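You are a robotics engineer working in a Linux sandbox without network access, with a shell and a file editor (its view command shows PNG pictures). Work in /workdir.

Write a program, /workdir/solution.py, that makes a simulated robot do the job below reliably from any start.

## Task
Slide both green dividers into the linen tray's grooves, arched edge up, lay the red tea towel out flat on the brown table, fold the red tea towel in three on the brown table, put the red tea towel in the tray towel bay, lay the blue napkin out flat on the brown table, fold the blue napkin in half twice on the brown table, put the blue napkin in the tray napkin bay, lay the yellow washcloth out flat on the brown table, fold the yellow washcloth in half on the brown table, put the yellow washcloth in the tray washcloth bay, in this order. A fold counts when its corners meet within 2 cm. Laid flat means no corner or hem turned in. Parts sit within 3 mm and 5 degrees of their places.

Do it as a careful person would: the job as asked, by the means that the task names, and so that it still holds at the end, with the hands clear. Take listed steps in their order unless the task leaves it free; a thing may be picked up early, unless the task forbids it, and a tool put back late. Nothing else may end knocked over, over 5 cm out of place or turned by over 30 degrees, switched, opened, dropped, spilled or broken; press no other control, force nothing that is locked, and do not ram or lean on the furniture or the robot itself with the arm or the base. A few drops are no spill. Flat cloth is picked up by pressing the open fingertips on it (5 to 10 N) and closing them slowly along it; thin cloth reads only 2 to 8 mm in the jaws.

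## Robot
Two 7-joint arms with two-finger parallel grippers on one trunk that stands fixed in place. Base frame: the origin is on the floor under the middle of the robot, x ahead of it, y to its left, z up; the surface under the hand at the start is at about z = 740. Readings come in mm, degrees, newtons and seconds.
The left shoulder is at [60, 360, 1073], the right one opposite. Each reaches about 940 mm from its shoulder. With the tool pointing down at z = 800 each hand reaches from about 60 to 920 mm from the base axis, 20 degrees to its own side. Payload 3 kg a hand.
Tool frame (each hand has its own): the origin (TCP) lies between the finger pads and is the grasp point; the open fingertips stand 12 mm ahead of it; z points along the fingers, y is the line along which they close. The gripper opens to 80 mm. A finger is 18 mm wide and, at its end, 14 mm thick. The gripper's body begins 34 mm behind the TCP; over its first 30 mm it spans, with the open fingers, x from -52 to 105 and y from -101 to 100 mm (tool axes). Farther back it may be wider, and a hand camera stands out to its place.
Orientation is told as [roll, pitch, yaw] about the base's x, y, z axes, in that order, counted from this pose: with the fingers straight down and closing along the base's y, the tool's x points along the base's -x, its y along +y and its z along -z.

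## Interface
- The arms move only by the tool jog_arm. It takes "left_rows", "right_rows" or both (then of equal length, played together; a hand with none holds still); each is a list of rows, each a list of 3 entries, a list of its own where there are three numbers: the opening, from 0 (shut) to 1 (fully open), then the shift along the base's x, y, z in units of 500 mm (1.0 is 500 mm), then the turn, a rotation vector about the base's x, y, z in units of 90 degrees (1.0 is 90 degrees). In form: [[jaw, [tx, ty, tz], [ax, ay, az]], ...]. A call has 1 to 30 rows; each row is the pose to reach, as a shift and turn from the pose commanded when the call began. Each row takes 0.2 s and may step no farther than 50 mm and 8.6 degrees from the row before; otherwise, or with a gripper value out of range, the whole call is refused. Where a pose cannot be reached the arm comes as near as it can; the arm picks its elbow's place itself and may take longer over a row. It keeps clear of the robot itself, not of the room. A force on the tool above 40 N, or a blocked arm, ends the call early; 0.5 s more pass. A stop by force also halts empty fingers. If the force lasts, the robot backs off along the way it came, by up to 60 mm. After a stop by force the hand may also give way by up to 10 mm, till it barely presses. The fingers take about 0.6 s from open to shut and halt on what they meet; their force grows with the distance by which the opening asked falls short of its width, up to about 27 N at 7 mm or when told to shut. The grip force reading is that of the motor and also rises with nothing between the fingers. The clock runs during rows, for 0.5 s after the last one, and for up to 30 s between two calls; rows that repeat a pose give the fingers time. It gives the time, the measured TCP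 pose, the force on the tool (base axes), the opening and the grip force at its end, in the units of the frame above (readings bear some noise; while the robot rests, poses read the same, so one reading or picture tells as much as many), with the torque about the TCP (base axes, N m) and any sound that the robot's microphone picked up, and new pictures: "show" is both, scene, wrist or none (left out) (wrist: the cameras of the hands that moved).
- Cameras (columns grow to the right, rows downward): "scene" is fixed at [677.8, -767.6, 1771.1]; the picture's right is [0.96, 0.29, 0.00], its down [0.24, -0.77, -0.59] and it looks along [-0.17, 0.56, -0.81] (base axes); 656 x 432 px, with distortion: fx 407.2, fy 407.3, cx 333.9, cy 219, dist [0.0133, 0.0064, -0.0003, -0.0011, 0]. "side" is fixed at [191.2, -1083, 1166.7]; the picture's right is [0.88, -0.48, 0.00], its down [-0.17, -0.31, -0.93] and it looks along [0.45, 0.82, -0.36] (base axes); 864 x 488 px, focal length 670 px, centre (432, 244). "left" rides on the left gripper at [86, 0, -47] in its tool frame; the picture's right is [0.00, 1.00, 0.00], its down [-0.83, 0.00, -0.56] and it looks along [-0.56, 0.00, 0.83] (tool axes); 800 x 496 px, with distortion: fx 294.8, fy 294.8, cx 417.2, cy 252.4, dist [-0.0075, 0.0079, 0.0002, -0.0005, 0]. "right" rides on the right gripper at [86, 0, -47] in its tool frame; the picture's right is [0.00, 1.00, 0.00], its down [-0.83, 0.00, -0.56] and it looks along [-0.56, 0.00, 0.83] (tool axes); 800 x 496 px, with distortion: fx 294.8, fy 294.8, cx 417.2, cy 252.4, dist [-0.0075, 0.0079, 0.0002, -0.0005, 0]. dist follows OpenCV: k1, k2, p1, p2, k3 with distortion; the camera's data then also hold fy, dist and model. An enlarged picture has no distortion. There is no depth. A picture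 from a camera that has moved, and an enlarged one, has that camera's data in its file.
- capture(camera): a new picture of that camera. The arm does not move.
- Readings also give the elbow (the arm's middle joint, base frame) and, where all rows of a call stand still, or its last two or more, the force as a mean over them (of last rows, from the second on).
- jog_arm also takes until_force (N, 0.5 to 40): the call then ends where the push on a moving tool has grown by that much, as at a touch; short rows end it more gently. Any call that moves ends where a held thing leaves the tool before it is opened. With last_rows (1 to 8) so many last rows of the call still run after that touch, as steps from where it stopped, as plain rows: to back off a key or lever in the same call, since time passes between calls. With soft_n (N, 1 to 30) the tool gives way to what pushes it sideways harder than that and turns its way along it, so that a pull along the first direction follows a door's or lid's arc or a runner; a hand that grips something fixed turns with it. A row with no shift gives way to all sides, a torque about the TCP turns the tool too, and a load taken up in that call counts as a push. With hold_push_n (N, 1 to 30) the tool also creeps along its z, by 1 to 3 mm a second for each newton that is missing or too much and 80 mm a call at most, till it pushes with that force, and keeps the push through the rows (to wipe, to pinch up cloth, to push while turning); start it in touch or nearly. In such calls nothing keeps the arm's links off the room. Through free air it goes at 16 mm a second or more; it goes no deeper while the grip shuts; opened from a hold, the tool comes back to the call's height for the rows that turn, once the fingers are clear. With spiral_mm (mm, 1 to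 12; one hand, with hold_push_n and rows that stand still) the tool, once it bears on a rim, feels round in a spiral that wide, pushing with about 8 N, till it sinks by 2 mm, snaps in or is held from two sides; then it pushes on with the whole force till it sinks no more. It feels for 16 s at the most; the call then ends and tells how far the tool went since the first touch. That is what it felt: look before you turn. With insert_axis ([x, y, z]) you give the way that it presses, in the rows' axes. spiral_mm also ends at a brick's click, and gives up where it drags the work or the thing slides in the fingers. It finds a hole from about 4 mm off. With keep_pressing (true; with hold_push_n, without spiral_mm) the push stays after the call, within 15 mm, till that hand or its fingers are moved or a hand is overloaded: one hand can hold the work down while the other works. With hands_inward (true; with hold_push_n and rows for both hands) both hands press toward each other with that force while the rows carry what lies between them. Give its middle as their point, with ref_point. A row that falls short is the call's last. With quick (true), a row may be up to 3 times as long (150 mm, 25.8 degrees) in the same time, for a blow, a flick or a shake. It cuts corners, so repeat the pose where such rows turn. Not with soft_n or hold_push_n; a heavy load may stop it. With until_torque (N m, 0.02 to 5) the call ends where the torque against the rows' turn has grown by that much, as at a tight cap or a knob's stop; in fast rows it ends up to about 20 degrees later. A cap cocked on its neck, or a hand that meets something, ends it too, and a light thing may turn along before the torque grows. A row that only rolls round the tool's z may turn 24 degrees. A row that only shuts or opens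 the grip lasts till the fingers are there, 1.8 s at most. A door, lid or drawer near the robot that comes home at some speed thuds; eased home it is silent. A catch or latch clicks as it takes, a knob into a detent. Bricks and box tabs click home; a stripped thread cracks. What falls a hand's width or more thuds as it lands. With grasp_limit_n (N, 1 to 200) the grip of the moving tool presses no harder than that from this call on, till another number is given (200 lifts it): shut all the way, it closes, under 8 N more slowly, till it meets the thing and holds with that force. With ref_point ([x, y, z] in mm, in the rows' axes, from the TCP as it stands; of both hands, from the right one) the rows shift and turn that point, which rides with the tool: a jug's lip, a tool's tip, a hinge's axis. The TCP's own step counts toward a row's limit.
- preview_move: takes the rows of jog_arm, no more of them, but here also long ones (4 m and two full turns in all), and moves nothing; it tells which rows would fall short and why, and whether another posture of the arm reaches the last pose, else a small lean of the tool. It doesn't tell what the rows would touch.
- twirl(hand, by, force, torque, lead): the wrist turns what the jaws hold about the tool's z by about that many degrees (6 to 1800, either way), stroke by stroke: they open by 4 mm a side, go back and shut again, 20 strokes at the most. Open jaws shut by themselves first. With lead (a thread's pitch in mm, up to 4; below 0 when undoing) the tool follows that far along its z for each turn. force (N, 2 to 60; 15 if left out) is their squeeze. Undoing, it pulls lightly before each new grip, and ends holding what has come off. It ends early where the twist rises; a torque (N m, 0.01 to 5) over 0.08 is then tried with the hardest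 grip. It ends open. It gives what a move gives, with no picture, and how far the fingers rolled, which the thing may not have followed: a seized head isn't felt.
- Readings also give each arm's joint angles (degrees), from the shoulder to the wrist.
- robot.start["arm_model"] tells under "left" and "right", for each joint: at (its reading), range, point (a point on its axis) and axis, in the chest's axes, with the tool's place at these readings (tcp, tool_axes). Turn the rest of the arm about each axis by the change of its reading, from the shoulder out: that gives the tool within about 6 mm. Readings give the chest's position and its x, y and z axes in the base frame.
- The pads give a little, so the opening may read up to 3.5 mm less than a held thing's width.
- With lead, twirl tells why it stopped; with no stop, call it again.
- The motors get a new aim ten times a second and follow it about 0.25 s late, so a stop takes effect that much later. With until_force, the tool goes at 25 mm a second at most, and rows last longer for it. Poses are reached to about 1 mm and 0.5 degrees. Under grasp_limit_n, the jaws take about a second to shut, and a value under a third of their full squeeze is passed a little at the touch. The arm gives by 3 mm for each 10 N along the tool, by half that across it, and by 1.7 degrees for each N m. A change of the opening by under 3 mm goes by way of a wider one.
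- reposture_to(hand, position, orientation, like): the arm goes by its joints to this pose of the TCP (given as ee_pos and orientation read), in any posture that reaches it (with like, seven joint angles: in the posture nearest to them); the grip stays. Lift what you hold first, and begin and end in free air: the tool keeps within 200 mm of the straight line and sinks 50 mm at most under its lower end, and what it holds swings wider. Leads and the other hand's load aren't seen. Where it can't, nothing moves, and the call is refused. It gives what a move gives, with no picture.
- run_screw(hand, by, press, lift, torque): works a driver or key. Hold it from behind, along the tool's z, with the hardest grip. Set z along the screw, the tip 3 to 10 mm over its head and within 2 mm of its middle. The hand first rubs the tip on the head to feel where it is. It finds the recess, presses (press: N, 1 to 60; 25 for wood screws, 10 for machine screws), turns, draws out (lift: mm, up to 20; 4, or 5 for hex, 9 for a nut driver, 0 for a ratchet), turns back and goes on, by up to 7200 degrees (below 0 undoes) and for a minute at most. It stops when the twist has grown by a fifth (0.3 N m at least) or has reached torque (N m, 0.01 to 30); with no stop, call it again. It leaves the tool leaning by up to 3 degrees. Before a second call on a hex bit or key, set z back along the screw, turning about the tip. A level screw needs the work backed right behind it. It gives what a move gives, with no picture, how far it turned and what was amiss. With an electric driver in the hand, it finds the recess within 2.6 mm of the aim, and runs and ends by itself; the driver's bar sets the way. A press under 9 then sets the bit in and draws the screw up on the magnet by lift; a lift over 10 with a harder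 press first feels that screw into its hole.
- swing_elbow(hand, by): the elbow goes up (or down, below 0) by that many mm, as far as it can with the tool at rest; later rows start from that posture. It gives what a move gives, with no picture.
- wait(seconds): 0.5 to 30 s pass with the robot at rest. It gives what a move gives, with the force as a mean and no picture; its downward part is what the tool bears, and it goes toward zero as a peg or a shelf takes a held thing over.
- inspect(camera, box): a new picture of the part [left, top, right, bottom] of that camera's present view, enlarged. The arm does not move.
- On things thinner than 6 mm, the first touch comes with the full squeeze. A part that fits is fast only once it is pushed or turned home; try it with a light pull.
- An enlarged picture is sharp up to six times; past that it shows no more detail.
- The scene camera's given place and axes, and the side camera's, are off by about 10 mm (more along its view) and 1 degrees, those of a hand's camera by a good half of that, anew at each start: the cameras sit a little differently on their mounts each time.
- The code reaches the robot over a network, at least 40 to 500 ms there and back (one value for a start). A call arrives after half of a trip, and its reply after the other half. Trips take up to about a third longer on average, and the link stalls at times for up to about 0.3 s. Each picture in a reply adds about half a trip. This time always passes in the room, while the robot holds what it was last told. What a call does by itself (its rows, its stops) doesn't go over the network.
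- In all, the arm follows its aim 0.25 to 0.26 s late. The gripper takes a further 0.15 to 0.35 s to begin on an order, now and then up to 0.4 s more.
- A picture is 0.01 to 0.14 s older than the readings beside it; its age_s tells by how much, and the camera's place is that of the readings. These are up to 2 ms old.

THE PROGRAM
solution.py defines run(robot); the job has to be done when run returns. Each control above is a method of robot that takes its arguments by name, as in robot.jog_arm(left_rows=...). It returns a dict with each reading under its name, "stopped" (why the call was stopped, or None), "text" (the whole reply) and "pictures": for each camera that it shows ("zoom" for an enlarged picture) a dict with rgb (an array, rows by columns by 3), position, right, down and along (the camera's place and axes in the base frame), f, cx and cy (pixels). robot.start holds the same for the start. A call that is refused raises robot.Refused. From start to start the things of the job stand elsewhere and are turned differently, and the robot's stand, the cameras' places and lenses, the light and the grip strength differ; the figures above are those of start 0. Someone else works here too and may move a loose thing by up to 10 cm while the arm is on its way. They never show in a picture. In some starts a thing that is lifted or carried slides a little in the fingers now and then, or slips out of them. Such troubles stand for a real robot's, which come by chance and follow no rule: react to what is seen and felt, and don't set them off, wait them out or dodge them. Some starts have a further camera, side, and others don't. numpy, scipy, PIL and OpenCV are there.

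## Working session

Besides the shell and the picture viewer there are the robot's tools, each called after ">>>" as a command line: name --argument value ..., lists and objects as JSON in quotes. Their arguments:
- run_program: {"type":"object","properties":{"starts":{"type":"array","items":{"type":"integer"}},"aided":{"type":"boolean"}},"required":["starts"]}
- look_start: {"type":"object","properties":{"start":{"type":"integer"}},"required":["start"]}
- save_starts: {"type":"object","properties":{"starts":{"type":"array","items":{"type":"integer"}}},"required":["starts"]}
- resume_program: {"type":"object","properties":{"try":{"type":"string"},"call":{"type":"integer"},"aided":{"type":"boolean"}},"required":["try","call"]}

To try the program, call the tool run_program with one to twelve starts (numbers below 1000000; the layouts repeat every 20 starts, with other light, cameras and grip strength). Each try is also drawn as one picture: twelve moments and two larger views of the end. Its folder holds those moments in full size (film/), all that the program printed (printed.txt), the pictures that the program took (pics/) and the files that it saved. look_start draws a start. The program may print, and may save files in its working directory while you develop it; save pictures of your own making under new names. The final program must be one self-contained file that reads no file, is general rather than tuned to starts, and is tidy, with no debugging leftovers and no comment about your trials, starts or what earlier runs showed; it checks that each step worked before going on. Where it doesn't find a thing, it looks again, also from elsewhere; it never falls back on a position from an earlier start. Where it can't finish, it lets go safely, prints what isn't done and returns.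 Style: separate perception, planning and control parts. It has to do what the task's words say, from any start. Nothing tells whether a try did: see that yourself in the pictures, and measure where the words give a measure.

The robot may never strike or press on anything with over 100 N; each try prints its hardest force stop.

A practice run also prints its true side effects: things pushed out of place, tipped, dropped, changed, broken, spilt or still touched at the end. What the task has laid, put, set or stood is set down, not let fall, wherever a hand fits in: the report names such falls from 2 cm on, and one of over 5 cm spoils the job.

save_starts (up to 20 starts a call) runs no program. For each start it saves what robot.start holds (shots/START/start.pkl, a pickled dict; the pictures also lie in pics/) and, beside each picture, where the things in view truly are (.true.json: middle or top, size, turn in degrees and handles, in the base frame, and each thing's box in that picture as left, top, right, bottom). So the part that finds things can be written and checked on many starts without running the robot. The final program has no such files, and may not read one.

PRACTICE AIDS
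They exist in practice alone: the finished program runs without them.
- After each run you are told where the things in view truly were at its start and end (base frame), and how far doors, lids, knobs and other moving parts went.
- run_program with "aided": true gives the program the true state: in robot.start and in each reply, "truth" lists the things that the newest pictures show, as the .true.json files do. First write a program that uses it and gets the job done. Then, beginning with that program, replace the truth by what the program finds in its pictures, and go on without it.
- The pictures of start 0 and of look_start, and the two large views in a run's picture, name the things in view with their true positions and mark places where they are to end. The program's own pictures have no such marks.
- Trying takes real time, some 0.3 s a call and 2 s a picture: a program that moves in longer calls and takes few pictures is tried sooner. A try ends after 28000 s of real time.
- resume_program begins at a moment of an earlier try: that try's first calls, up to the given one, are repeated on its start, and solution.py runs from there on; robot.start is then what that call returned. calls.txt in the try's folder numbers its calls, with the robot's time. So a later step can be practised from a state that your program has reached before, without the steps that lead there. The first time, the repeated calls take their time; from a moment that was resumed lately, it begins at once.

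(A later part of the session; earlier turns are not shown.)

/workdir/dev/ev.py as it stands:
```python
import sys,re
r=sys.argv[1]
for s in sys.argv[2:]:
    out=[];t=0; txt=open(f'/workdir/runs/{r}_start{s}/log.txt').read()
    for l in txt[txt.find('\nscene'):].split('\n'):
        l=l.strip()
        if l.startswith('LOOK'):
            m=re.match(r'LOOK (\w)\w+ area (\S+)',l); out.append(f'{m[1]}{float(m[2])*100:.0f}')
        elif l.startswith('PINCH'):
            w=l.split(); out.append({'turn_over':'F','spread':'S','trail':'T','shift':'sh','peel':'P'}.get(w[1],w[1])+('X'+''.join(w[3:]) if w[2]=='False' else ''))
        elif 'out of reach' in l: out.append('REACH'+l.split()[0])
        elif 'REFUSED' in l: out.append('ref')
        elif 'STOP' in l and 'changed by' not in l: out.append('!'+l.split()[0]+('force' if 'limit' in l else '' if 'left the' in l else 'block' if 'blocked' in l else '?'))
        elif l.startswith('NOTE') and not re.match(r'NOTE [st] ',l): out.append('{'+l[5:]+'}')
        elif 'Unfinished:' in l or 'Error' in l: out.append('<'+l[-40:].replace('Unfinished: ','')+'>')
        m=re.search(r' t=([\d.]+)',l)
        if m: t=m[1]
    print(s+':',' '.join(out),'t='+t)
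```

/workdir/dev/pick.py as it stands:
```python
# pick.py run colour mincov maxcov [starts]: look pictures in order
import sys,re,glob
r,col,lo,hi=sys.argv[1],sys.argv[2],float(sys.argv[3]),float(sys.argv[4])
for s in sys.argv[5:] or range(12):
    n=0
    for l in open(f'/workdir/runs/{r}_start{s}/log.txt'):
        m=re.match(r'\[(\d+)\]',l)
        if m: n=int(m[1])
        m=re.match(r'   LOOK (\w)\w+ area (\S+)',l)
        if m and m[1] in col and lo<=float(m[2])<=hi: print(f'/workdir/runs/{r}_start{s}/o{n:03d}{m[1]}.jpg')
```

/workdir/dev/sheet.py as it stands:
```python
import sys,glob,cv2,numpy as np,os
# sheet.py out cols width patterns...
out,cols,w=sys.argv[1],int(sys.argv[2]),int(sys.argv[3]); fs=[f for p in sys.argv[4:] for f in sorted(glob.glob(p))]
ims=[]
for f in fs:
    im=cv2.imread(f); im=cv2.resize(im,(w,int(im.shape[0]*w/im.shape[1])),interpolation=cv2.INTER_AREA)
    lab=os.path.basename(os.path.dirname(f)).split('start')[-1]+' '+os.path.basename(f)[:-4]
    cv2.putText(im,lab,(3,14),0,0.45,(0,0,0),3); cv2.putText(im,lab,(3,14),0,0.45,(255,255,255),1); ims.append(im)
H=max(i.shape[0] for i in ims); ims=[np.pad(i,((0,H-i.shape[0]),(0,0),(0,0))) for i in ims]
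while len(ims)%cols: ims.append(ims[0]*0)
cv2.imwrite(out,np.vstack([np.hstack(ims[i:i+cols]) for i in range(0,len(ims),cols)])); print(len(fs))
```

>>> run_program --starts '[0,1,2,3,4,5,6,7,8,9,10,11]' --aided true

```text
start 0: the program ran to its end; ended at 659 s after 265 calls; force stops 0; side effects: none; picture: runs/015_start0/film.png
truly, at the start (base frame, mm): tray divider middle [779.0, -143.0, 771.0], turned 1.0 degrees; tray divider middle [827.0, -142.0, 771.0], turned 1.0 degrees; red tea towel middle [449.0, 341.0, 761.0]; brown table top [655.0, -60.0, 740.0], turned 90.0 degrees; tray towel bay top [434.0, -480.0, 748.0], turned 90.0 degrees; blue napkin middle [675.0, 374.0, 756.0]; tray napkin bay top [625.0, -480.0, 748.0], turned 90.0 degrees; yellow washcloth middle [716.0, 123.0, 758.0]; tray washcloth bay top [817.0, -480.0, 748.0], turned 90.0 degrees; slotted rest middle [803.0, -142.0, 750.0], turned -89.0 degrees; linen tray middle [625.0, -480.0, 762.0], turned 0.0 degrees
truly, at the end (base frame, mm): tray divider middle [724.0, -480.0, 774.0], turned 0.0 degrees; tray divider middle [527.0, -481.0, 774.0], turned 0.0 degrees; red tea towel middle [444.0, -450.0, 758.0]; brown table top [655.0, -60.0, 740.0], turned 90.0 degrees; tray towel bay top [434.0, -480.0, 748.0], turned 90.0 degrees; blue napkin middle [715.0, 526.0, 759.0]; tray napkin bay top [625.0, -480.0, 748.0], turned 90.0 degrees; yellow washcloth middle [826.0, -475.0, 770.0]; tray washcloth bay top [817.0, -480.0, 748.0], turned 90.0 degrees; linen tray middle [625.0, -480.0, 762.0], turned 0.0 degrees; slotted rest middle [805.0, -142.0, 750.0], turned -90.0 degrees

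start 1: the program ran to its end; ended at 723 s after 294 calls; force stops 0; side effects: none; picture: runs/015_start1/film.png
truly, at the start (base frame, mm): tray divider middle [652.0, -155.0, 771.0], turned 9.0 degrees; tray divider middle [699.0, -147.0, 771.0], turned 9.0 degrees; red tea towel middle [449.0, 341.0, 761.0]; brown table top [655.0, -60.0, 740.0], turned 90.0 degrees; tray towel bay top [434.0, -480.0, 748.0], turned 90.0 degrees; blue napkin middle [675.0, 374.0, 756.0]; tray napkin bay top [625.0, -480.0, 748.0], turned 90.0 degrees; yellow washcloth middle [716.0, 123.0, 758.0]; tray washcloth bay top [817.0, -480.0, 748.0], turned 90.0 degrees; slotted rest middle [675.0, -151.0, 750.0], turned -81.0 degrees; linen tray middle [625.0, -480.0, 762.0], turned 0.0 degrees
truly, at the end (base frame, mm): tray divider middle [724.0, -479.0, 774.0], turned 0.0 degrees; tray divider middle [528.0, -481.0, 774.0], turned 0.0 degrees; red tea towel middle [440.0, -461.0, 757.0]; brown table top [655.0, -60.0, 740.0], turned 90.0 degrees; tray towel bay top [434.0, -480.0, 748.0], turned 90.0 degrees; blue napkin middle [711.0, 520.0, 758.0]; tray napkin bay top [625.0, -480.0, 748.0], turned 90.0 degrees; yellow washcloth middle [801.0, 28.0, 755.0]; tray washcloth bay top [817.0, -480.0, 748.0], turned 90.0 degrees; slotted rest middle [676.0, -151.0, 750.0], turned -81.0 degrees

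start 2: the program ran to its end; ended at 730 s after 296 calls; force stops 0; side effects: none; picture: runs/015_start2/film.png
truly, at the start (base frame, mm): tray divider middle [682.0, -152.0, 771.0], turned 24.0 degrees; tray divider middle [726.0, -133.0, 771.0], turned 24.0 degrees; red tea towel middle [449.0, 341.0, 761.0]; brown table top [655.0, -60.0, 740.0], turned 90.0 degrees; tray towel bay top [434.0, -480.0, 748.0], turned 90.0 degrees; blue napkin middle [675.0, 374.0, 756.0]; tray napkin bay top [625.0, -480.0, 748.0], turned 90.0 degrees; yellow washcloth middle [716.0, 123.0, 758.0]; tray washcloth bay top [817.0, -480.0, 748.0], turned 90.0 degrees; slotted rest middle [704.0, -142.0, 750.0], turned -66.0 degrees; linen tray middle [625.0, -480.0, 762.0], turned 0.0 degrees
truly, at the end (base frame, mm): tray divider middle [695.0, -477.0, 774.0], turned 1.0 degrees; tray divider middle [499.0, -480.0, 774.0], turned 0.0 degrees; red tea towel middle [407.0, -474.0, 753.0]; brown table top [655.0, -60.0, 740.0], turned 90.0 degrees; tray towel bay top [405.0, -480.0, 748.0], turned 90.0 degrees; blue napkin middle [727.0, 519.0, 757.0]; tray napkin bay top [597.0, -478.0, 748.0], turned 90.0 degrees; yellow washcloth middle [516.0, 119.0, 743.0]; tray washcloth bay top [788.0, -476.0, 748.0], turned 90.0 degrees; slotted rest middle [689.0, -143.0, 750.0], turned -69.0 degrees

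start 3: the program ran to its end; ended at 629 s after 254 calls; force stops 1, the hardest at 40 N; side effects: none; picture: runs/015_start3/film.png
truly, at the start (base frame, mm): tray divider middle [644.0, -118.0, 771.0], turned 0.0 degrees; tray divider middle [692.0, -118.0, 771.0], turned 0.0 degrees; red tea towel middle [449.0, 340.0, 761.0]; brown table top [655.0, -60.0, 740.0], turned 90.0 degrees; tray towel bay top [434.0, -480.0, 748.0], turned 90.0 degrees; blue napkin middle [675.0, 374.0, 756.0]; tray napkin bay top [625.0, -480.0, 748.0], turned 90.0 degrees; yellow washcloth middle [716.0, 122.0, 758.0]; tray washcloth bay top [817.0, -480.0, 748.0], turned 90.0 degrees; slotted rest middle [668.0, -118.0, 750.0], turned -90.0 degrees; linen tray middle [625.0, -480.0, 762.0], turned 0.0 degrees
truly, at the end (base frame, mm): tray divider middle [724.0, -481.0, 774.0], turned 0.0 degrees; tray divider middle [528.0, -481.0, 774.0], turned 0.0 degrees; red tea towel middle [446.0, -471.0, 756.0]; brown table top [655.0, -60.0, 740.0], turned 90.0 degrees; tray towel bay top [434.0, -480.0, 748.0], turned 90.0 degrees; blue napkin middle [712.0, 516.0, 761.0]; tray napkin bay top [625.0, -480.0, 748.0], turned 90.0 degrees; yellow washcloth middle [446.0, 501.0, 762.0]; tray washcloth bay top [817.0, -480.0, 748.0], turned 90.0 degrees; linen tray middle [625.0, -480.0, 762.0], turned 0.0 degrees

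start 4: the program ran to its end; ended at 658 s after 254 calls; force stops 1, the hardest at 40 N; side effects: none; picture: runs/015_start4/film.png
truly, at the start (base frame, mm): tray divider middle [728.0, -74.0, 771.0], turned -1.0 degrees; tray divider middle [776.0, -75.0, 771.0], turned -1.0 degrees; red tea towel middle [399.0, 390.0, 761.0]; brown table top [605.0, -10.0, 740.0], turned 90.0 degrees; tray towel bay top [384.0, -430.0, 748.0], turned 90.0 degrees; blue napkin middle [625.0, 424.0, 756.0]; tray napkin bay top [575.0, -430.0, 748.0], turned 90.0 degrees; yellow washcloth middle [666.0, 172.0, 758.0]; tray washcloth bay top [767.0, -430.0, 748.0], turned 90.0 degrees; linen tray middle [575.0, -430.0, 762.0], turned 0.0 degrees; slotted rest middle [752.0, -75.0, 750.0], turned -91.0 degrees
truly, at the end (base frame, mm): tray divider middle [673.0, -431.0, 774.0], turned 0.0 degrees; tray divider middle [477.0, -431.0, 774.0], turned 0.0 degrees; red tea towel middle [396.0, -445.0, 756.0]; brown table top [605.0, -10.0, 740.0], turned 90.0 degrees; tray towel bay top [384.0, -430.0, 748.0], turned 90.0 degrees; blue napkin middle [665.0, 569.0, 758.0]; tray napkin bay top [575.0, -430.0, 748.0], turned 90.0 degrees; yellow washcloth middle [401.0, 548.0, 758.0]; tray washcloth bay top [767.0, -430.0, 748.0], turned 90.0 degrees; linen tray middle [575.0, -430.0, 762.0], turned 0.0 degrees

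start 5: the program ran to its end; ended at 722 s after 301 calls; force stops 0; side effects: none; picture: runs/015_start5/film.png
truly, at the start (base frame, mm): tray divider middle [786.0, -131.0, 771.0], turned 2.0 degrees; tray divider middle [834.0, -129.0, 771.0], turned 2.0 degrees; red tea towel middle [449.0, 340.0, 761.0]; brown table top [655.0, -60.0, 740.0], turned 90.0 degrees; tray towel bay top [434.0, -480.0, 748.0], turned 90.0 degrees; blue napkin middle [675.0, 374.0, 756.0]; tray napkin bay top [625.0, -480.0, 748.0], turned 90.0 degrees; yellow washcloth middle [716.0, 122.0, 758.0]; tray washcloth bay top [817.0, -480.0, 748.0], turned 90.0 degrees; linen tray middle [625.0, -480.0, 762.0], turned 0.0 degrees; slotted rest middle [810.0, -130.0, 750.0], turned -88.0 degrees
truly, at the end (base frame, mm): tray divider middle [724.0, -481.0, 774.0], turned 0.0 degrees; tray divider middle [528.0, -481.0, 774.0], turned 0.0 degrees; red tea towel middle [467.0, 500.0, 758.0]; brown table top [655.0, -60.0, 740.0], turned 90.0 degrees; tray towel bay top [434.0, -481.0, 748.0], turned 90.0 degrees; blue napkin middle [638.0, -499.0, 764.0]; tray napkin bay top [625.0, -480.0, 748.0], turned 90.0 degrees; yellow washcloth middle [835.0, -477.0, 766.0]; tray washcloth bay top [817.0, -480.0, 748.0], turned 90.0 degrees; linen tray middle [625.0, -480.0, 762.0], turned 0.0 degrees; slotted rest middle [814.0, -129.0, 750.0], turned -88.0 degrees

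start 6: the program ran to its end; ended at 729 s after 295 calls; force stops 3, the hardest at 40 N; side effects: none; picture: runs/015_start6/film.png
truly, at the start (base frame, mm): tray divider middle [775.0, -142.0, 771.0], turned 16.0 degrees; tray divider middle [821.0, -129.0, 771.0], turned 16.0 degrees; red tea towel middle [449.0, 341.0, 761.0]; brown table top [655.0, -60.0, 740.0], turned 90.0 degrees; tray towel bay top [434.0, -480.0, 748.0], turned 90.0 degrees; blue napkin middle [675.0, 374.0, 756.0]; tray napkin bay top [625.0, -480.0, 748.0], turned 90.0 degrees; yellow washcloth middle [716.0, 123.0, 758.0]; tray washcloth bay top [817.0, -480.0, 748.0], turned 90.0 degrees; slotted rest middle [798.0, -136.0, 750.0], turned -74.0 degrees; linen tray middle [625.0, -480.0, 762.0], turned 0.0 degrees
truly, at the end (base frame, mm): tray divider middle [528.0, -480.0, 774.0], turned -180.0 degrees; tray divider middle [723.0, -480.0, 774.0], turned 0.0 degrees; red tea towel middle [450.0, 496.0, 758.0]; brown table top [655.0, -60.0, 740.0], turned 90.0 degrees; tray towel bay top [434.0, -480.0, 748.0], turned 90.0 degrees; blue napkin middle [632.0, -486.0, 756.0]; tray napkin bay top [625.0, -480.0, 748.0], turned 90.0 degrees; yellow washcloth middle [531.0, 153.0, 743.0]; tray washcloth bay top [817.0, -480.0, 748.0], turned 90.0 degrees; slotted rest middle [798.0, -136.0, 750.0], turned -74.0 degrees

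start 7: the program ran to its end; ended at 631 s after 252 calls; force stops 0; side effects: none; picture: runs/015_start7/film.png
truly, at the start (base frame, mm): tray divider middle [790.0, -138.0, 771.0], turned 7.0 degrees; tray divider middle [838.0, -132.0, 771.0], turned 7.0 degrees; red tea towel middle [449.0, 341.0, 761.0]; brown table top [655.0, -60.0, 740.0], turned 90.0 degrees; tray towel bay top [434.0, -480.0, 748.0], turned 90.0 degrees; blue napkin middle [675.0, 374.0, 756.0]; tray napkin bay top [625.0, -480.0, 748.0], turned 90.0 degrees; yellow washcloth middle [716.0, 123.0, 758.0]; tray washcloth bay top [817.0, -480.0, 748.0], turned 90.0 degrees; linen tray middle [625.0, -480.0, 762.0], turned 0.0 degrees; slotted rest middle [814.0, -135.0, 750.0], turned -83.0 degrees
truly, at the end (base frame, mm): tray divider middle [724.0, -481.0, 774.0], turned 0.0 degrees; tray divider middle [528.0, -480.0, 774.0], turned 0.0 degrees; red tea towel middle [451.0, 441.0, 760.0]; brown table top [655.0, -60.0, 740.0], turned 90.0 degrees; tray towel bay top [434.0, -480.0, 748.0], turned 90.0 degrees; blue napkin middle [625.0, -490.0, 763.0]; tray napkin bay top [625.0, -480.0, 748.0], turned 90.0 degrees; yellow washcloth middle [835.0, -470.0, 762.0]; tray washcloth bay top [817.0, -480.0, 748.0], turned 90.0 degrees; linen tray middle [625.0, -480.0, 762.0], turned 0.0 degrees; slotted rest middle [818.0, -134.0, 750.0], turned -83.0 degrees

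start 8: the program ran to its end; ended at 729 s after 290 calls; force stops 3, the hardest at 40 N; side effects: none; picture: runs/015_start8/film.png
truly, at the start (base frame, mm): tray divider middle [615.0, -160.0, 771.0], turned 20.0 degrees; tray divider middle [661.0, -144.0, 771.0], turned 20.0 degrees; red tea towel middle [449.0, 340.0, 761.0]; brown table top [655.0, -60.0, 740.0], turned 90.0 degrees; tray towel bay top [434.0, -480.0, 748.0], turned 90.0 degrees; blue napkin middle [675.0, 374.0, 756.0]; tray napkin bay top [625.0, -480.0, 748.0], turned 90.0 degrees; yellow washcloth middle [716.0, 122.0, 758.0]; tray washcloth bay top [817.0, -480.0, 748.0], turned 90.0 degrees; slotted rest middle [638.0, -152.0, 750.0], turned -70.0 degrees; linen tray middle [625.0, -480.0, 762.0], turned 0.0 degrees
truly, at the end (base frame, mm): tray divider middle [724.0, -480.0, 774.0], turned 0.0 degrees; tray divider middle [527.0, -481.0, 774.0], turned 0.0 degrees; red tea towel middle [443.0, 440.0, 760.0]; brown table top [655.0, -60.0, 740.0], turned 90.0 degrees; tray towel bay top [434.0, -480.0, 748.0], turned 90.0 degrees; blue napkin middle [494.0, 233.0, 752.0]; tray napkin bay top [625.0, -480.0, 748.0], turned 90.0 degrees; yellow washcloth middle [427.0, 98.0, 750.0]; tray washcloth bay top [817.0, -480.0, 748.0], turned 90.0 degrees; linen tray middle [625.0, -480.0, 762.0], turned 0.0 degrees; slotted rest middle [636.0, -153.0, 750.0], turned -70.0 degrees

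start 9: the program ran to its end; ended at 737 s after 294 calls; force stops 3, the hardest at 40 N; side effects: none; picture: runs/015_start9/film.png
truly, at the start (base frame, mm): tray divider middle [700.0, -126.0, 771.0], turned -20.0 degrees; tray divider middle [745.0, -143.0, 771.0], turned -20.0 degrees; red tea towel middle [449.0, 341.0, 761.0]; brown table top [655.0, -60.0, 740.0], turned 90.0 degrees; tray towel bay top [434.0, -480.0, 748.0], turned 90.0 degrees; blue napkin middle [675.0, 374.0, 756.0]; tray napkin bay top [625.0, -480.0, 748.0], turned 90.0 degrees; yellow washcloth middle [716.0, 123.0, 758.0]; tray washcloth bay top [817.0, -480.0, 748.0], turned 90.0 degrees; slotted rest middle [722.0, -135.0, 750.0], turned -110.0 degrees
truly, at the end (base frame, mm): tray divider middle [723.0, -481.0, 774.0], turned 0.0 degrees; tray divider middle [527.0, -480.0, 774.0], turned 0.0 degrees; red tea towel middle [456.0, 486.0, 758.0]; brown table top [655.0, -60.0, 740.0], turned 90.0 degrees; tray towel bay top [434.0, -480.0, 748.0], turned 90.0 degrees; blue napkin middle [625.0, -481.0, 758.0]; tray napkin bay top [625.0, -480.0, 748.0], turned 90.0 degrees; yellow washcloth middle [722.0, 486.0, 762.0]; tray washcloth bay top [817.0, -480.0, 748.0], turned 90.0 degrees; linen tray middle [625.0, -480.0, 762.0], turned 0.0 degrees; slotted rest middle [720.0, -134.0, 750.0], turned -110.0 degrees

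start 10: the program ran to its end; ended at 651 s after 267 calls; force stops 2, the hardest at 40 N; side effects: none; picture: runs/015_start10/film.png
truly, at the start (base frame, mm): tray divider middle [765.0, -152.0, 771.0], turned -9.0 degrees; tray divider middle [812.0, -159.0, 771.0], turned -9.0 degrees; red tea towel middle [449.0, 340.0, 761.0]; brown table top [655.0, -60.0, 740.0], turned 90.0 degrees; tray towel bay top [434.0, -480.0, 748.0], turned 90.0 degrees; blue napkin middle [675.0, 374.0, 756.0]; tray napkin bay top [625.0, -480.0, 748.0], turned 90.0 degrees; yellow washcloth middle [716.0, 122.0, 758.0]; tray washcloth bay top [817.0, -480.0, 748.0], turned 90.0 degrees; linen tray middle [625.0, -480.0, 762.0], turned 0.0 degrees; slotted rest middle [789.0, -156.0, 750.0], turned -99.0 degrees
truly, at the end (base frame, mm): tray divider middle [724.0, -481.0, 774.0], turned 0.0 degrees; tray divider middle [527.0, -480.0, 774.0], turned 0.0 degrees; red tea towel middle [446.0, 458.0, 759.0]; brown table top [655.0, -60.0, 740.0], turned 90.0 degrees; tray towel bay top [434.0, -480.0, 748.0], turned 90.0 degrees; blue napkin middle [607.0, -501.0, 762.0]; tray napkin bay top [625.0, -480.0, 748.0], turned 90.0 degrees; yellow washcloth middle [723.0, 501.0, 761.0]; tray washcloth bay top [817.0, -480.0, 748.0], turned 90.0 degrees; linen tray middle [625.0, -480.0, 762.0], turned 0.0 degrees

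start 11: the program ran to its end; ended at 722 s after 314 calls; force stops 1, the hardest at 40 N; side effects: none; picture: runs/015_start11/film.png
truly, at the start (base frame, mm): tray divider middle [762.0, -142.0, 771.0], turned 16.0 degrees; tray divider middle [808.0, -129.0, 771.0], turned 16.0 degrees; red tea towel middle [449.0, 341.0, 761.0]; brown table top [655.0, -60.0, 740.0], turned 90.0 degrees; tray towel bay top [434.0, -480.0, 748.0], turned 90.0 degrees; blue napkin middle [675.0, 374.0, 756.0]; tray napkin bay top [625.0, -480.0, 748.0], turned 90.0 degrees; yellow washcloth middle [716.0, 123.0, 758.0]; tray washcloth bay top [817.0, -480.0, 748.0], turned 90.0 degrees; slotted rest middle [785.0, -136.0, 750.0], turned -74.0 degrees; linen tray middle [625.0, -480.0, 762.0], turned 0.0 degrees
truly, at the end (base frame, mm): tray divider middle [724.0, -481.0, 774.0], turned 0.0 degrees; tray divider middle [528.0, -481.0, 774.0], turned 0.0 degrees; red tea towel middle [463.0, 446.0, 758.0]; brown table top [655.0, -60.0, 740.0], turned 90.0 degrees; tray towel bay top [434.0, -480.0, 748.0], turned 90.0 degrees; blue napkin middle [642.0, 293.0, 746.0]; tray napkin bay top [626.0, -480.0, 748.0], turned 90.0 degrees; yellow washcloth middle [826.0, -478.0, 767.0]; tray washcloth bay top [817.0, -480.0, 748.0], turned 90.0 degrees; linen tray middle [626.0, -480.0, 762.0], turned 0.0 degrees
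```

```bash
cd /workdir; python3 dev/ev.py 015 0 1 2 3 4 5 6 7 8 9 10 11 | cut -c1-1300
```

```text
0: b39 sh r20 T y42 sh r38 S r60 S r101 {FLAT} F r68 {261 278 255 277 c5 F} F r33 {257 126 260 137 c2 F} lay_in {hang [3.5, 1.7]} {in [3.5, 1.7]} {down [3.5, 1.7]} y28 T y56 T y47 ref S ![214] y104 {FLAT} F y55 {270 136 263 142 c5 F} lay_in {hang [4.4]} {in [4.3]} {down [4.3]} t=659.0
1: b39 sh r20 T y41 sh r38 S r56 S r98 S r98 S r96 {FLAT} F r63 {258 267 253 250 c4 F} F r32 {260 131 262 126 c4 F} lay_in {hang [4.7, 2.6]} {in [4.7, 2.6]} {down [4.6, 2.6]} y32 T y47 S y63 ![233] S ![235] y41 ref S y47 S y86 ![279] S ![281] <time> t=723.2
2: b38 sh r20 T y40 sh r38 S r54 S r99 {FLAT} F r67 {259 275 251 279 c7 F} FX[2.5,0.0] r66 {260 280 250 270 c7 F} FX[2.6,0.2] r66 {261 285 250 261 c10 F} FX[2.6,0.0] r64 {262 289 249 251 c10 F} ![198] lay_in {hang [2.5, 2.2]} {in [2.5, 2.2]} {down [2.5, 2.2]} y32 T y50 ref ref T y52 ref SX[6.4,0.2] y52 T y75 S <time> t=730.0
3: b39 sh r20 T y41 sh r42 S r62 S r100 {FLAT} ![134] F r67 {258 274 255 279 c4 F} F r33 {263 133 260 132 c4 F} trialX[0.0] {trial red 3 l A missed} r33 {263 133 260 130 c4 TlA} ![167] trial {trial red 3 r C 2.3 2.3} r33 {256 141 251 129 c6 TrC} trial {trial red 3 f D 3.8 3.5} r34 {255 147 252 131 c8 TfD} trial {trial red 3 l G 7.7 4.6} r29 {240 152 187 140 c15 TlG} trial {trial red 3 r S 8.4 2.7} r29 {270 147 177 151 c25 TrS} ![212] trial {trial red 3 f B 8.7 1.7} r31 {267 154 189 152 c23 TfB} ![225]force lay_in {hang [3.0, 2.5]} {in [3.0, 2.5]} {down [3.0, 2.5]} t=628.5
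4: b39 sh r20 T y41 sh r46 S r57 S r100 {FLAT} F r68 {260 274 254 279 c5 F} F r33 {265 131 260 131 c4 F} trialX[0.1] {trial red 3 l B missed} r33 {264 133 260 131 c4 TlB} ![168] trial {trial red 3 r G 5.0 4.9} r30 {230 130 241 138 c11 TrG} trial {trial red 3 f F 2.7 2.6} r31 {248 131 235 140 c13 TfF} ![191] trial {trial red 3 l C 1.8 1.7} r32 {253 137 251 134 c9 TlC} trial {trial red 3 r H 6.2 6.0} r33 {249 137 258 136 c8 TrH} trial {trial red 3 f H 8.8 8.8} r34 {252 141 251 147 c6 TfH} lay_in {hang [4.0, 4.2]} {in [4.0, 4.2]} {down [4.0, 4.2]} t=657.2
5: r20 sh b39 T y41 sh b40 ref S b98 S b99 {FLAT} F b50 {134 297 148 296 c8 F} FX[1.7,0.3] b48 {146 272 148 280 c12 FD} F b26 {151 142 150 145 c4 FD} ![167] lay_in {hang [10.6]} {in [10.7]} {down [10.7]} y29 T y38 TX[0.1] y38 T y54 S y104 {FLAT} F y54 {264 136 266 137 c10 F} trial {trial yellow 2 l B 4.3 4.7} y52 {258 138 262 131 c4 TlB} ![260] trial {trial yellow 2 r G 9.1 8.3} y46 {219 137 242 134 c8 TrG} ![273] lay_in {hang [4.6]} {in [4.5]} {down [4.5]} t=721.9
6: r20 sh b40 T y42 sh b45 S b60 ref ![169]force ![170]force S b97 {FLAT} F b52 {149 298 146 292 c7 F} ![197] ![198]force F b27 {155 144 157 151 c12 FF} lay_in {hang [3.1]} {in [3.1]} {down [3.1]} y29 T y57 T y84 S y79 S y104 {FLAT} FX[4.0,2.2] <time> t=729.4
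7: r20 sh b39 T y41 sh b47 S b98 S b99 {FLAT} F b50 {138 294 149 295 c8 F} F b25 {151 134 146 149 c7 FS} lay_in {hang [1.8]} {in [1.8]} {down [1.8]} y28 TX[0.2] y28 T y52 ref S y102 {FLAT} F y53 {261 136 271 131 c4 F} lay_in {hang [8.5]} {in [8.4]} {down [8.0]} t=630.4
8: r20 sh b38 T y41 sh b38 SX[0.0,2.7] b37 SX[1.9,0.0] b37 T b38 S b58 S b99 {FLAT} F b51 {148 295 143 291 c6 F} ![183]force ![184]force ![185]force F b26 {146 153 148 149 c9 FE} lay_in b16 {144 64 157 134 c40 SE} lay_in b20 {124 160 136 106 c28 SE} b19 {124 153 133 106 c23 SE} y30 T y57 T y64 ref S ![258] y22 T y24 T <time> t=729.5
9: r20 ![86] sh b39 T y41 sh b35 S b66 ref ![136]force ![137]force ![138]force SX[17.2,17.2] b65 S b100 {FLAT} F b51 {141 297 147 296 c5 F} trial {trial blue 2 f A 1.6 1.6} b50 {141 292 150 288 c7 TfA} ![186] ![187] trial ![189] {trial blue 2 l C 1.7 1.0} b49 {145 295 143 281 c10 TlC} trial {trial blue 2 f G 2.6 2.6} b46 {146 260 148 268 c15 TfG} trial {trial blue 2 r D 2.4 1.9} b45 {132 255 152 275 c15 TrD} FX[0.2,1.8] b44 {137 248 150 266 c17 FD} F b25 {149 128 153 151 c14 FD} trial {trial blue 4 n D 3.1 3.1} b25 {144 136 160 150 c21 TnD} trial {trial blue 4 n B 3.7 3.3} b27 {153 151 144 153 c12 TnB} lay_in {hang [4.8]} {in [4.8]} {down [4.8]} t=736.9
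10: r21 sh b39 T y41 sh b46 S b49 ![119]force ![120]force S b101 S b102 {FLAT} F b52 {147 295 145 300 c4 F} trial {trial blue 2 f B 4.0 1.7} b52 {147 292 146 296 c5 TfB} trial {trial blue 2 l S 2.1 1.8} b50 {142 285 144 296 c4 TlS} trial {trial blue 2 f E 2.4 2.3} b49 {146 280 143 287 c9 TfE} trial {trial blue 2 r F 3.0 2.8} b47 {144 257 145 299 c16 TrF} F b25 {151 143 142 143 c4 FH} ![216] trial {trial blue 4 n F 2.0 2.0} b26 {149 143 147 152 c7 TnF} ![228] trial {trial blue 4 n G 4.7 4.7} b23 {147 121 150 131 c8 TnG} lay_in {hang [2.0]} {in [1.9]} {down [2.2]} t=650.7
11: b39 sh r20 sh y41 T y58 ![104] S y103 {FLAT} ![119] F y53 {263 134 259 138 c3 F} trial {trial yellow 2 l A 5.0 4.9} y52 {260 136 258 136 c3 TlA} ![142] ![143] trial {trial yellow 2 r C 5.0 4.7} y52 {258 133 259 136 c6 TrC} trialX[0.1] {trial yellow 2 l D missed} y51 {249 135 256 137 c6 TlD} lay_in {hang [4.2]} {in [4.4]} {down [4.4]} b20 T b36 T b52 S b100 {FLAT} F b51 {145 301 146 286 c9 F} ![235] trial {trial blue 2 f C 7.1 2.1} b50 {147 295 144 278 c9 TfC} trial {trial blue 2 l G 6.8 2.9} b38 {85 304 136 251 c11 TlG} trial {trial blue 2 f H 3.3 3.2} b42 {122 293 137 255 c9 TfH} ![270] F ![272] b44 {130 292 139 251 c10 FF} F ![287]force b26 {146 157 150 142 c14 FF} trial {trial blue 4 n H 4.3 4.0} <time> t=721.9
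```

```bash
cd /workdir; python3 dev/sheet.py v/a.png 6 330 'runs/015_start[34]/f*_T*.jpg' 'runs/015_start5/f*_T*.jpg' 'runs/015_start9/f*_T*.jpg' 'runs/015_start1[01]/f*_T*.jpg'; python3 dev/sheet.py v/b.png 5 330 'runs/015_start*/b[0-9]*.jpg'
```

```text
30
15
```

View /workdir/v/a.png

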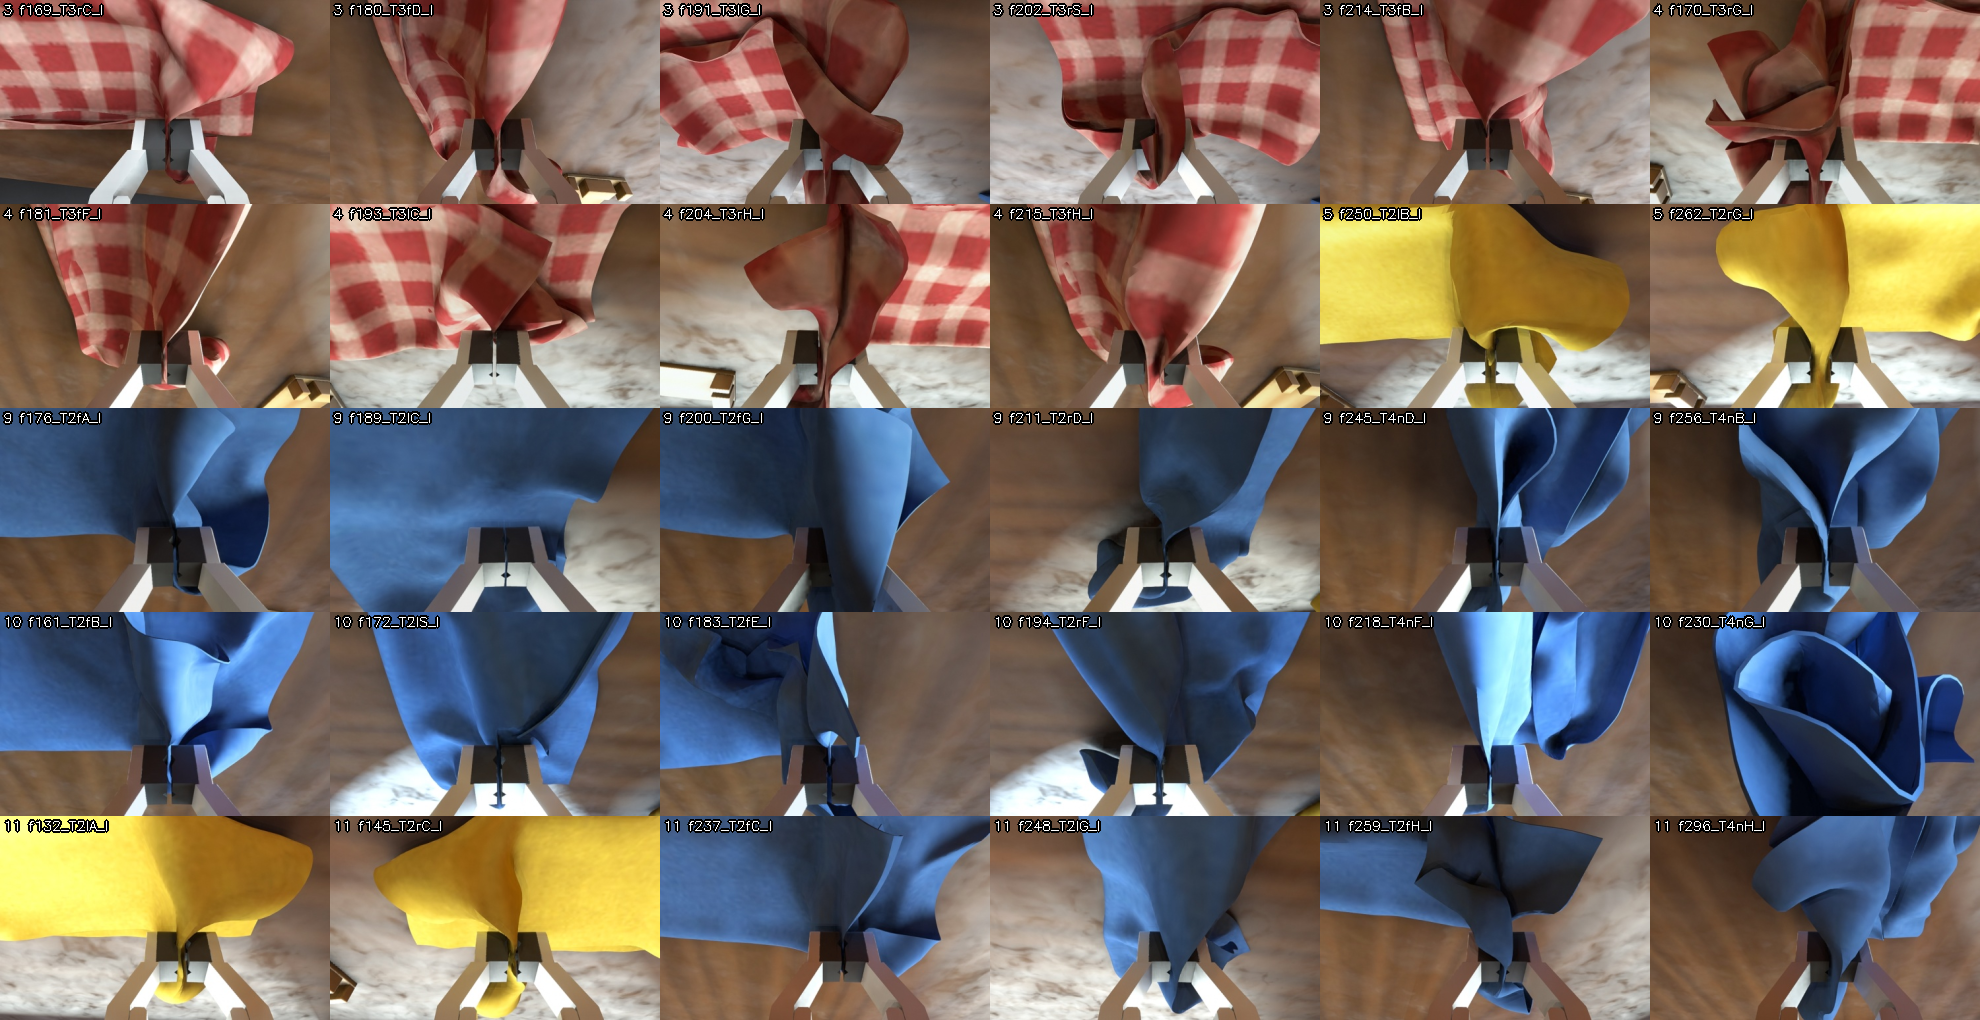

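View /workdir/v/b.png

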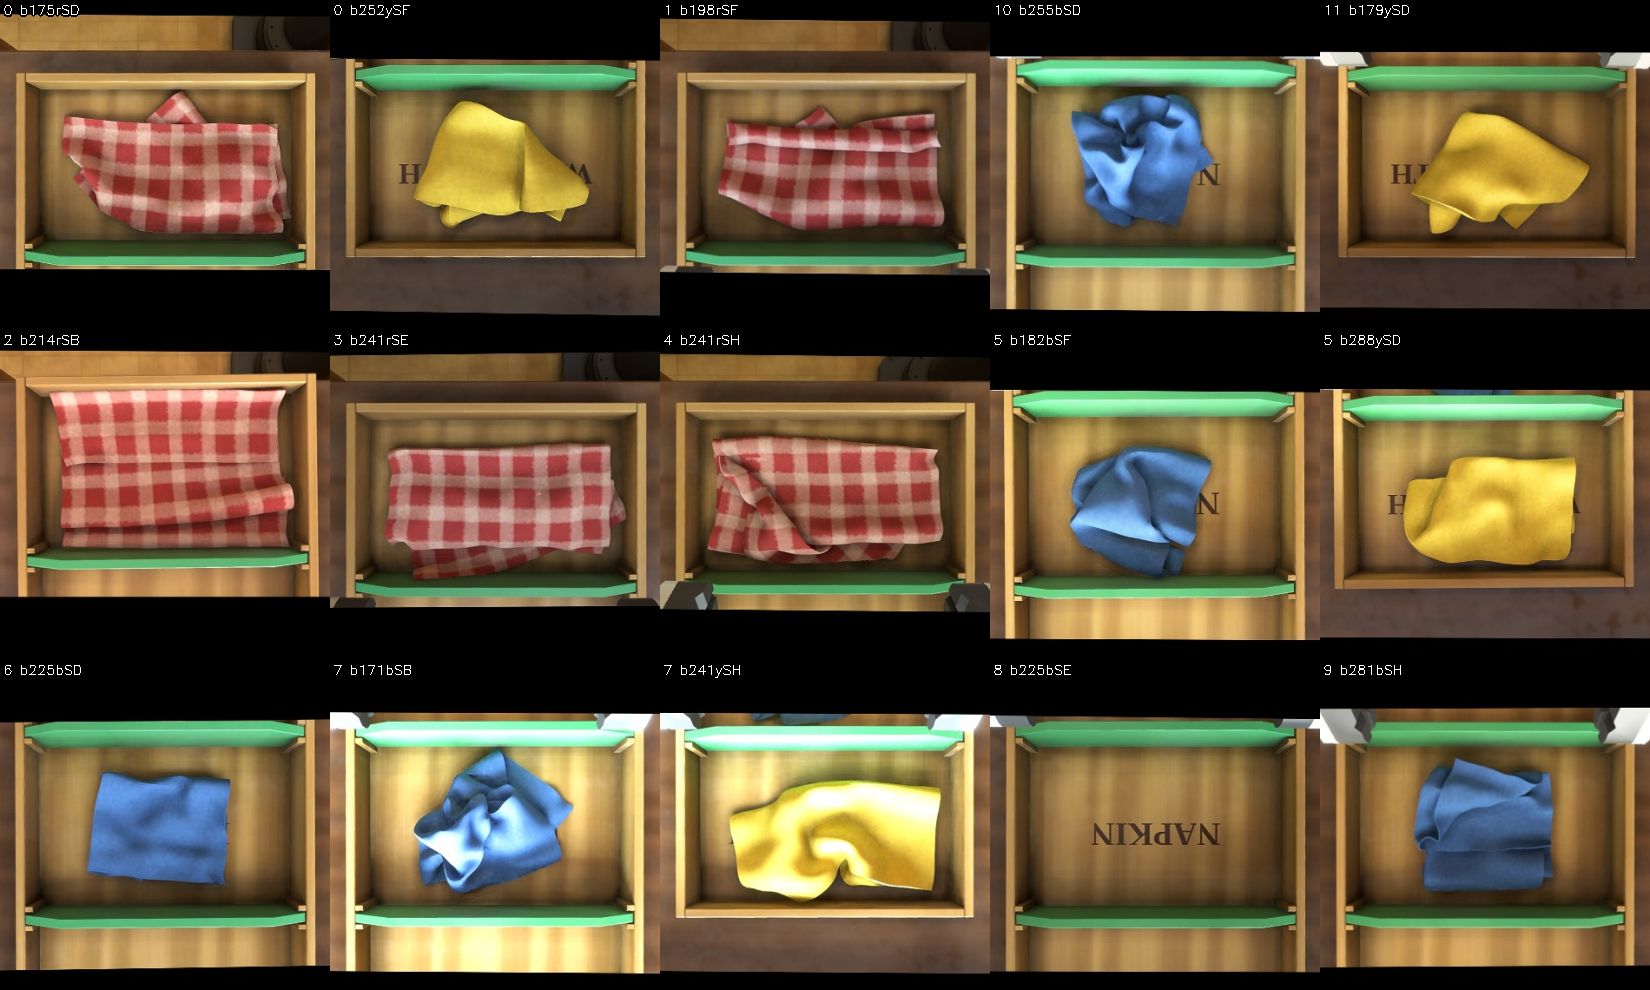

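```bash
cd /workdir; f(){ grep -A${3:-3} -B1 "^\[$2\]" runs/015_start$1/log.txt | sed 's/J\[[^]]*\]//g; s/E\[[^]]*\]//g; s/the commanded pose.*measured one//' | cut -c1-330; echo; }; f 6 169; f 6 198 2; f 8 183 4; f 9 136 4;  f 10 119; f 11 287 2; grep -B2 "PINCH turn_over False" runs/015_start2/log.txt | grep pinch | sed 's/J\[[^]]*\]//g; s/E\[[^]]*\]//g' | cut -c1-250
```

```text
[168] pinch<spread t=375.2  l:[432.3,353.9,762.3][-0.2,0.0,-48.3] F[-0.1  0.5 -0.1] w40.2   r:[608.9,155.7,763.6][0.1,0.0,131.8] F[-0.3 -0.7  0.5] w40.2  
[169] pinch<spread t=378.9 hold inse STOP in row 8 (left hand): the force on the tool passed its limit at 40 N (the readings are from  l:[429.1,351.5,753.5][-0.1,0.1,-48.2] F[0.4 0.3 4.9] w29.4   r:[606.2,152.4,753.7][0.1,0.0,131.8] F[-0.2 -0.5  0.1] w27.3  
[170] pinch<spread t=384.9 hold inse STOP in row 2 (left hand): the force on the tool passed its limit at 40 N (the readings are from  l:[426.0,348.9,753.5][0.0,-0.3,-48.3] F[ 1.3 -0.4  1.3] w22.8   r:[603.9,151.1,753.4][0.3,0.0,131.9] F[-1.   0.4  1.8] w22.6  
[171] pinch<spread t=389.1 hold inse  l:[418.6,342.6,753.7][-0.1,-0.1,-48.3] F[-0.5  1.   4.2] w1.7   r:[596.7,144.0,753.5][-0.5,0.0,131.7] F[ 0.3 -1.1  7. ] w2.0  
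   PINCH spread True [1.7, 2.0]

[197] pinch<turn_over t=473.4 hold inse STOP in row 13 (right hand): the held thing left the tool; the commanded pose is now the measured l:[408.8,302.0,754.9][2.6,-12.1,-98.3] F[ 0.  -0.3  2. ] w14.1   r:[389.7,167.2,754.9][-2.8,-12.1,83.0] F[0.5 0.  0.7] w14.1  
[198] pinch<turn_over t=475.5 hold inse STOP in row 4 (left hand): the force on the tool passed its limit at 40 N (the readings are from  l:[414.6,301.6,754.9][3.0,-12.1,-98.4] F[0.5 0.2 3. ] w2.3   r:[396.6,167.4,755.2][-2.9,-12.0,82.4] F[1.  0.1 0.8] w6.8  
[199] pinch<turn_over t=476.4 hold inse  l:[415.2,301.7,754.9][3.0,-12.1,-98.4] F[-0.7 -0.8  6. ] w2.3   r:[396.2,167.0,755.0][-2.9,-12.1,83.0] F[-0.8 -0.1  3.4] w1.6  
   PINCH turn_over True [2.3, 1.6]

[182] pinch<turn_over t=461.6  l:[379.7,268.8,765.1][-0.1,-12.1,-85.0] F[ 0.8 -0.6  0.6] w34.7   r:[391.7,144.0,763.1][-0.2,-12.1,94.6] F[ 0.5  0.3 -0.6] w34.8  
[183] pinch<turn_over t=464.6 hold inse STOP in row 8 (left hand): the force on the tool passed its limit at 40 N (the readings are from  l:[389.2,272.5,755.5][1.0,-11.3,-84.8] F[ 0.4 -0.6  1.1] w25.4   r:[399.3,144.8,755.4][-1.0,-11.6,94.7] F[0.1 0.9 0.6] w22.7  
[184] pinch<turn_over t=467.4 hold inse STOP in row 6 (left hand): the force on the tool passed its limit at 40 N (the readings are from  l:[393.2,271.4,755.6][0.6,-11.5,-85.3] F[-0.8 -1.6  4.7] w6.3   r:[405.8,148.7,755.2][-0.2,-12.3,95.0] F[0.4 1.3 1.7] w6.7  
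[185] pinch<turn_over t=468.8 hold inse STOP in row 1 (left hand): the force on the tool passed its limit at 40 N (the readings are from  l:[397.0,271.5,756.2][0.5,-11.8,-85.3] F[1.5 1.  1.9] w2.0   r:[409.1,149.3,755.6][-0.1,-12.4,95.0] F[1.2 0.8 2.1] w1.7  
   PINCH turn_over True [2.0, 1.7]
[186] carry<turn_over t=472.7  l:[631.9,301.8,764.9][-14.2,-11.7,-80.8] F[-0.4 -1.9  0.3] w2.1   r:[646.2,170.4,768.3][8.2,-16.5,94.8] F[0.3 1.9 0.7] w1.7  

[135] pinch<spread t=322.8  l:[412.1,363.8,762.9][-0.1,0.0,-49.9] F[ 0.3 -0.4  0. ] w40.3   r:[580.7,157.2,763.4][0.1,-0.1,129.8] F[-0.3 -0.4  0.6] w39.7  
[136] pinch<spread t=325.4 hold inse STOP in row 7 (left hand): the force on the tool passed its limit at 40 N (the readings are from  l:[411.1,361.6,753.2][-0.3,-0.1,-50.0] F[-1.6  0.2  2.5] w34.9   r:[579.3,157.7,753.7][0.1,-0.1,130.3] F[-0.4  0.1  0.6] w34.6  
[137] pinch<spread t=327.5 hold inse STOP in row 4 (left hand): the force on the tool passed its limit at 40 N (the readings are from  l:[406.5,357.7,753.8][0.0,-0.2,-50.1] F[ 0.3 -0.2  1.5] w23.2   r:[576.9,155.3,753.6][0.2,-0.1,129.8] F[-0.1 -0.6  1.4] w22.4  
[138] pinch<spread t=330.8 hold inse STOP in row 2 (left hand): the force on the tool passed its limit at 40 N (the readings are from  l:[403.5,355.4,753.8][0.1,0.1,-50.1] F[0.5 0.2 1.4] w17.2   r:[573.6,152.8,753.6][0.0,0.2,129.7] F[0.5 0.1 1.2] w17.2  
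[139] let_go<pinch t=332.9  l:[403.4,355.4,753.8][0.2,0.1,-50.1] F[0.2 1.3 0. ] w33.9   r:[573.8,152.9,753.5][0.1,0.2,129.7] F[-0.5 -0.1  1.8] w34.4  
[140] let_go<pinch t=334.5  l:[403.0,355.2,778.8][0.2,0.0,-50.1] F[ 0.2 -0.6  0.6] w33.7   r:[572.8,152.2,777.0][0.1,0.2,129.7] F[-0.8  0.4 -0.1] w34.4  

[118] pinch<spread t=276.6  l:[400.2,284.8,762.1][0.0,0.2,-67.9] F[-0.7 -0.3  0.1] w40.0   r:[491.0,39.5,764.3][0.0,0.0,112.0] F[ 0.  -0.1  0.2] w40.0  
[119] pinch<spread t=279.2 hold inse STOP in row 6 (left hand): the force on the tool passed its limit at 40 N (the readings are from  l:[399.2,283.2,753.6][-0.3,0.0,-68.0] F[-1.3  0.4  0.5] w35.2   r:[489.5,37.8,753.6][0.2,0.0,111.5] F[ 0.  -0.8  0.4] w35.3  
[120] pinch<spread t=284.3 hold inse STOP in row 12 (left hand): the force on the tool passed its limit at 40 N (the readings are from l:[385.3,277.8,753.8][0.2,-0.1,-68.0] F[0.3 0.2 0.2] w1.8   r:[474.6,33.4,754.1][-0.3,-0.2,112.1] F[0.4 0.4 1.5] w1.6  
[121] pinch<spread t=285.2 hold inse  l:[385.2,277.7,753.5][0.2,-0.1,-68.0] F[0.1 0.7 4.7] w1.8   r:[474.1,32.6,753.9][-0.5,-0.2,112.1] F[0.  0.6 3.9] w1.6  
   PINCH spread True [1.8, 1.6]

[286] let_go<turn_over t=689.7  l:[664.9,342.7,765.9][-14.3,-11.7,-85.9] F[-0.1 -0.4 -0.4] w23.6   r:[672.5,217.9,763.5][-6.6,-28.7,95.8] F[-0.6 -0.1  0. ] w23.9  
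[287] let_go<turn_over t=690.9 STOP in row 4 (right hand): the force on the tool passed its limit at 40 N (the readings are from l:[686.3,341.8,765.6][-14.3,-11.7,-86.0] F[-0.1 -0.5 -1.3] w23.6   r:[694.3,219.6,763.9][-22.7,-36.3,105.2] F[-0.7  0.   1.7] w23.9  
[288] let_go<turn_over t=692.1  l:[710.3,342.7,891.6][-14.3,-11.7,-85.9] F[-0.4  0.3 -1.3] w23.6   r:[717.4,218.7,888.2][-14.2,-33.4,99.7] F[-0.1  0.1 -0.7] w23.9  
[289] fly<clear_for t=695.8 hand posi orie like  l:[710.4,342.3,891.5][-14.3,-11.7,-86.0] F[ 0.3  0.2 -0.6] w23.6   r:[399.9,-380.4,1050.1][-0.2,0.1,60.0] F[-0.3  0.3 -0.2] w23.9  

[167] let_go<pinch t=403.7  l:[722.4,186.1,774.2][0.3,0.0,-94.1] F[ 0.1 -1.1 -1.1] w33.8   r:[705.2,-39.3,793.0][-0.3,-0.3,85.9] F[-0.4  0.6 -0.4] w34.0  
[168] let_go<pinch t=405.1  l:[721.7,185.1,877.4][0.2,0.0,-94.1] F[ 0.4 -0.4  0. ] w33.8   r:[704.3,-37.4,897.5][-0.3,-0.3,85.9] F[0.3 0.3 1.6] w34.0  
[178] let_go<pinch t=436.3  l:[708.2,187.6,773.9][0.3,0.1,-89.2] F[ 0.2 -0.5 -0.2] w33.5   r:[707.3,-39.8,793.8][-0.1,-0.1,91.0] F[-0.3 -0.5 -0.6] w34.2  
[179] let_go<pinch t=437.7  l:[709.3,187.3,878.3][0.3,0.1,-89.2] F[-0.1 -1.   0.7] w33.5   r:[706.2,-40.3,896.6][-0.1,-0.2,91.0] F[-0.7  0.5 -0.3] w34.2  
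[189] let_go<pinch t=470.4  l:[695.7,187.3,773.0][0.0,0.1,-86.0] F[-0.8  0.1 -0.7] w33.5   r:[710.3,-41.5,793.1][-0.3,-0.2,93.5] F[ 0.2 -0.5  0.5] w33.9  
[190] let_go<pinch t=471.7  l:[694.7,189.7,878.4][0.0,0.1,-85.9] F[-0.6  0.   0.5] w33.5   r:[709.6,-42.6,897.1][-0.3,-0.2,93.5] F[ 0.1 -0.8  0. ] w33.9  
```

```bash
cd /workdir; python3 dev/sheet.py v/a.png 6 330 $(python3 dev/pick.py 015 r 0.6 1.2 2) $(python3 dev/pick.py 015 r 0.3 0.345 0 1 ) $(python3 dev/pick.py 015 b 0.47 0.53 5 6 7 8) $(python3 dev/pick.py 015 b 0.245 0.275 5 6 7 8) $(python3 dev/pick.py 015 y 0.525 0.555 0 7 11 5)
```

```text
24
```

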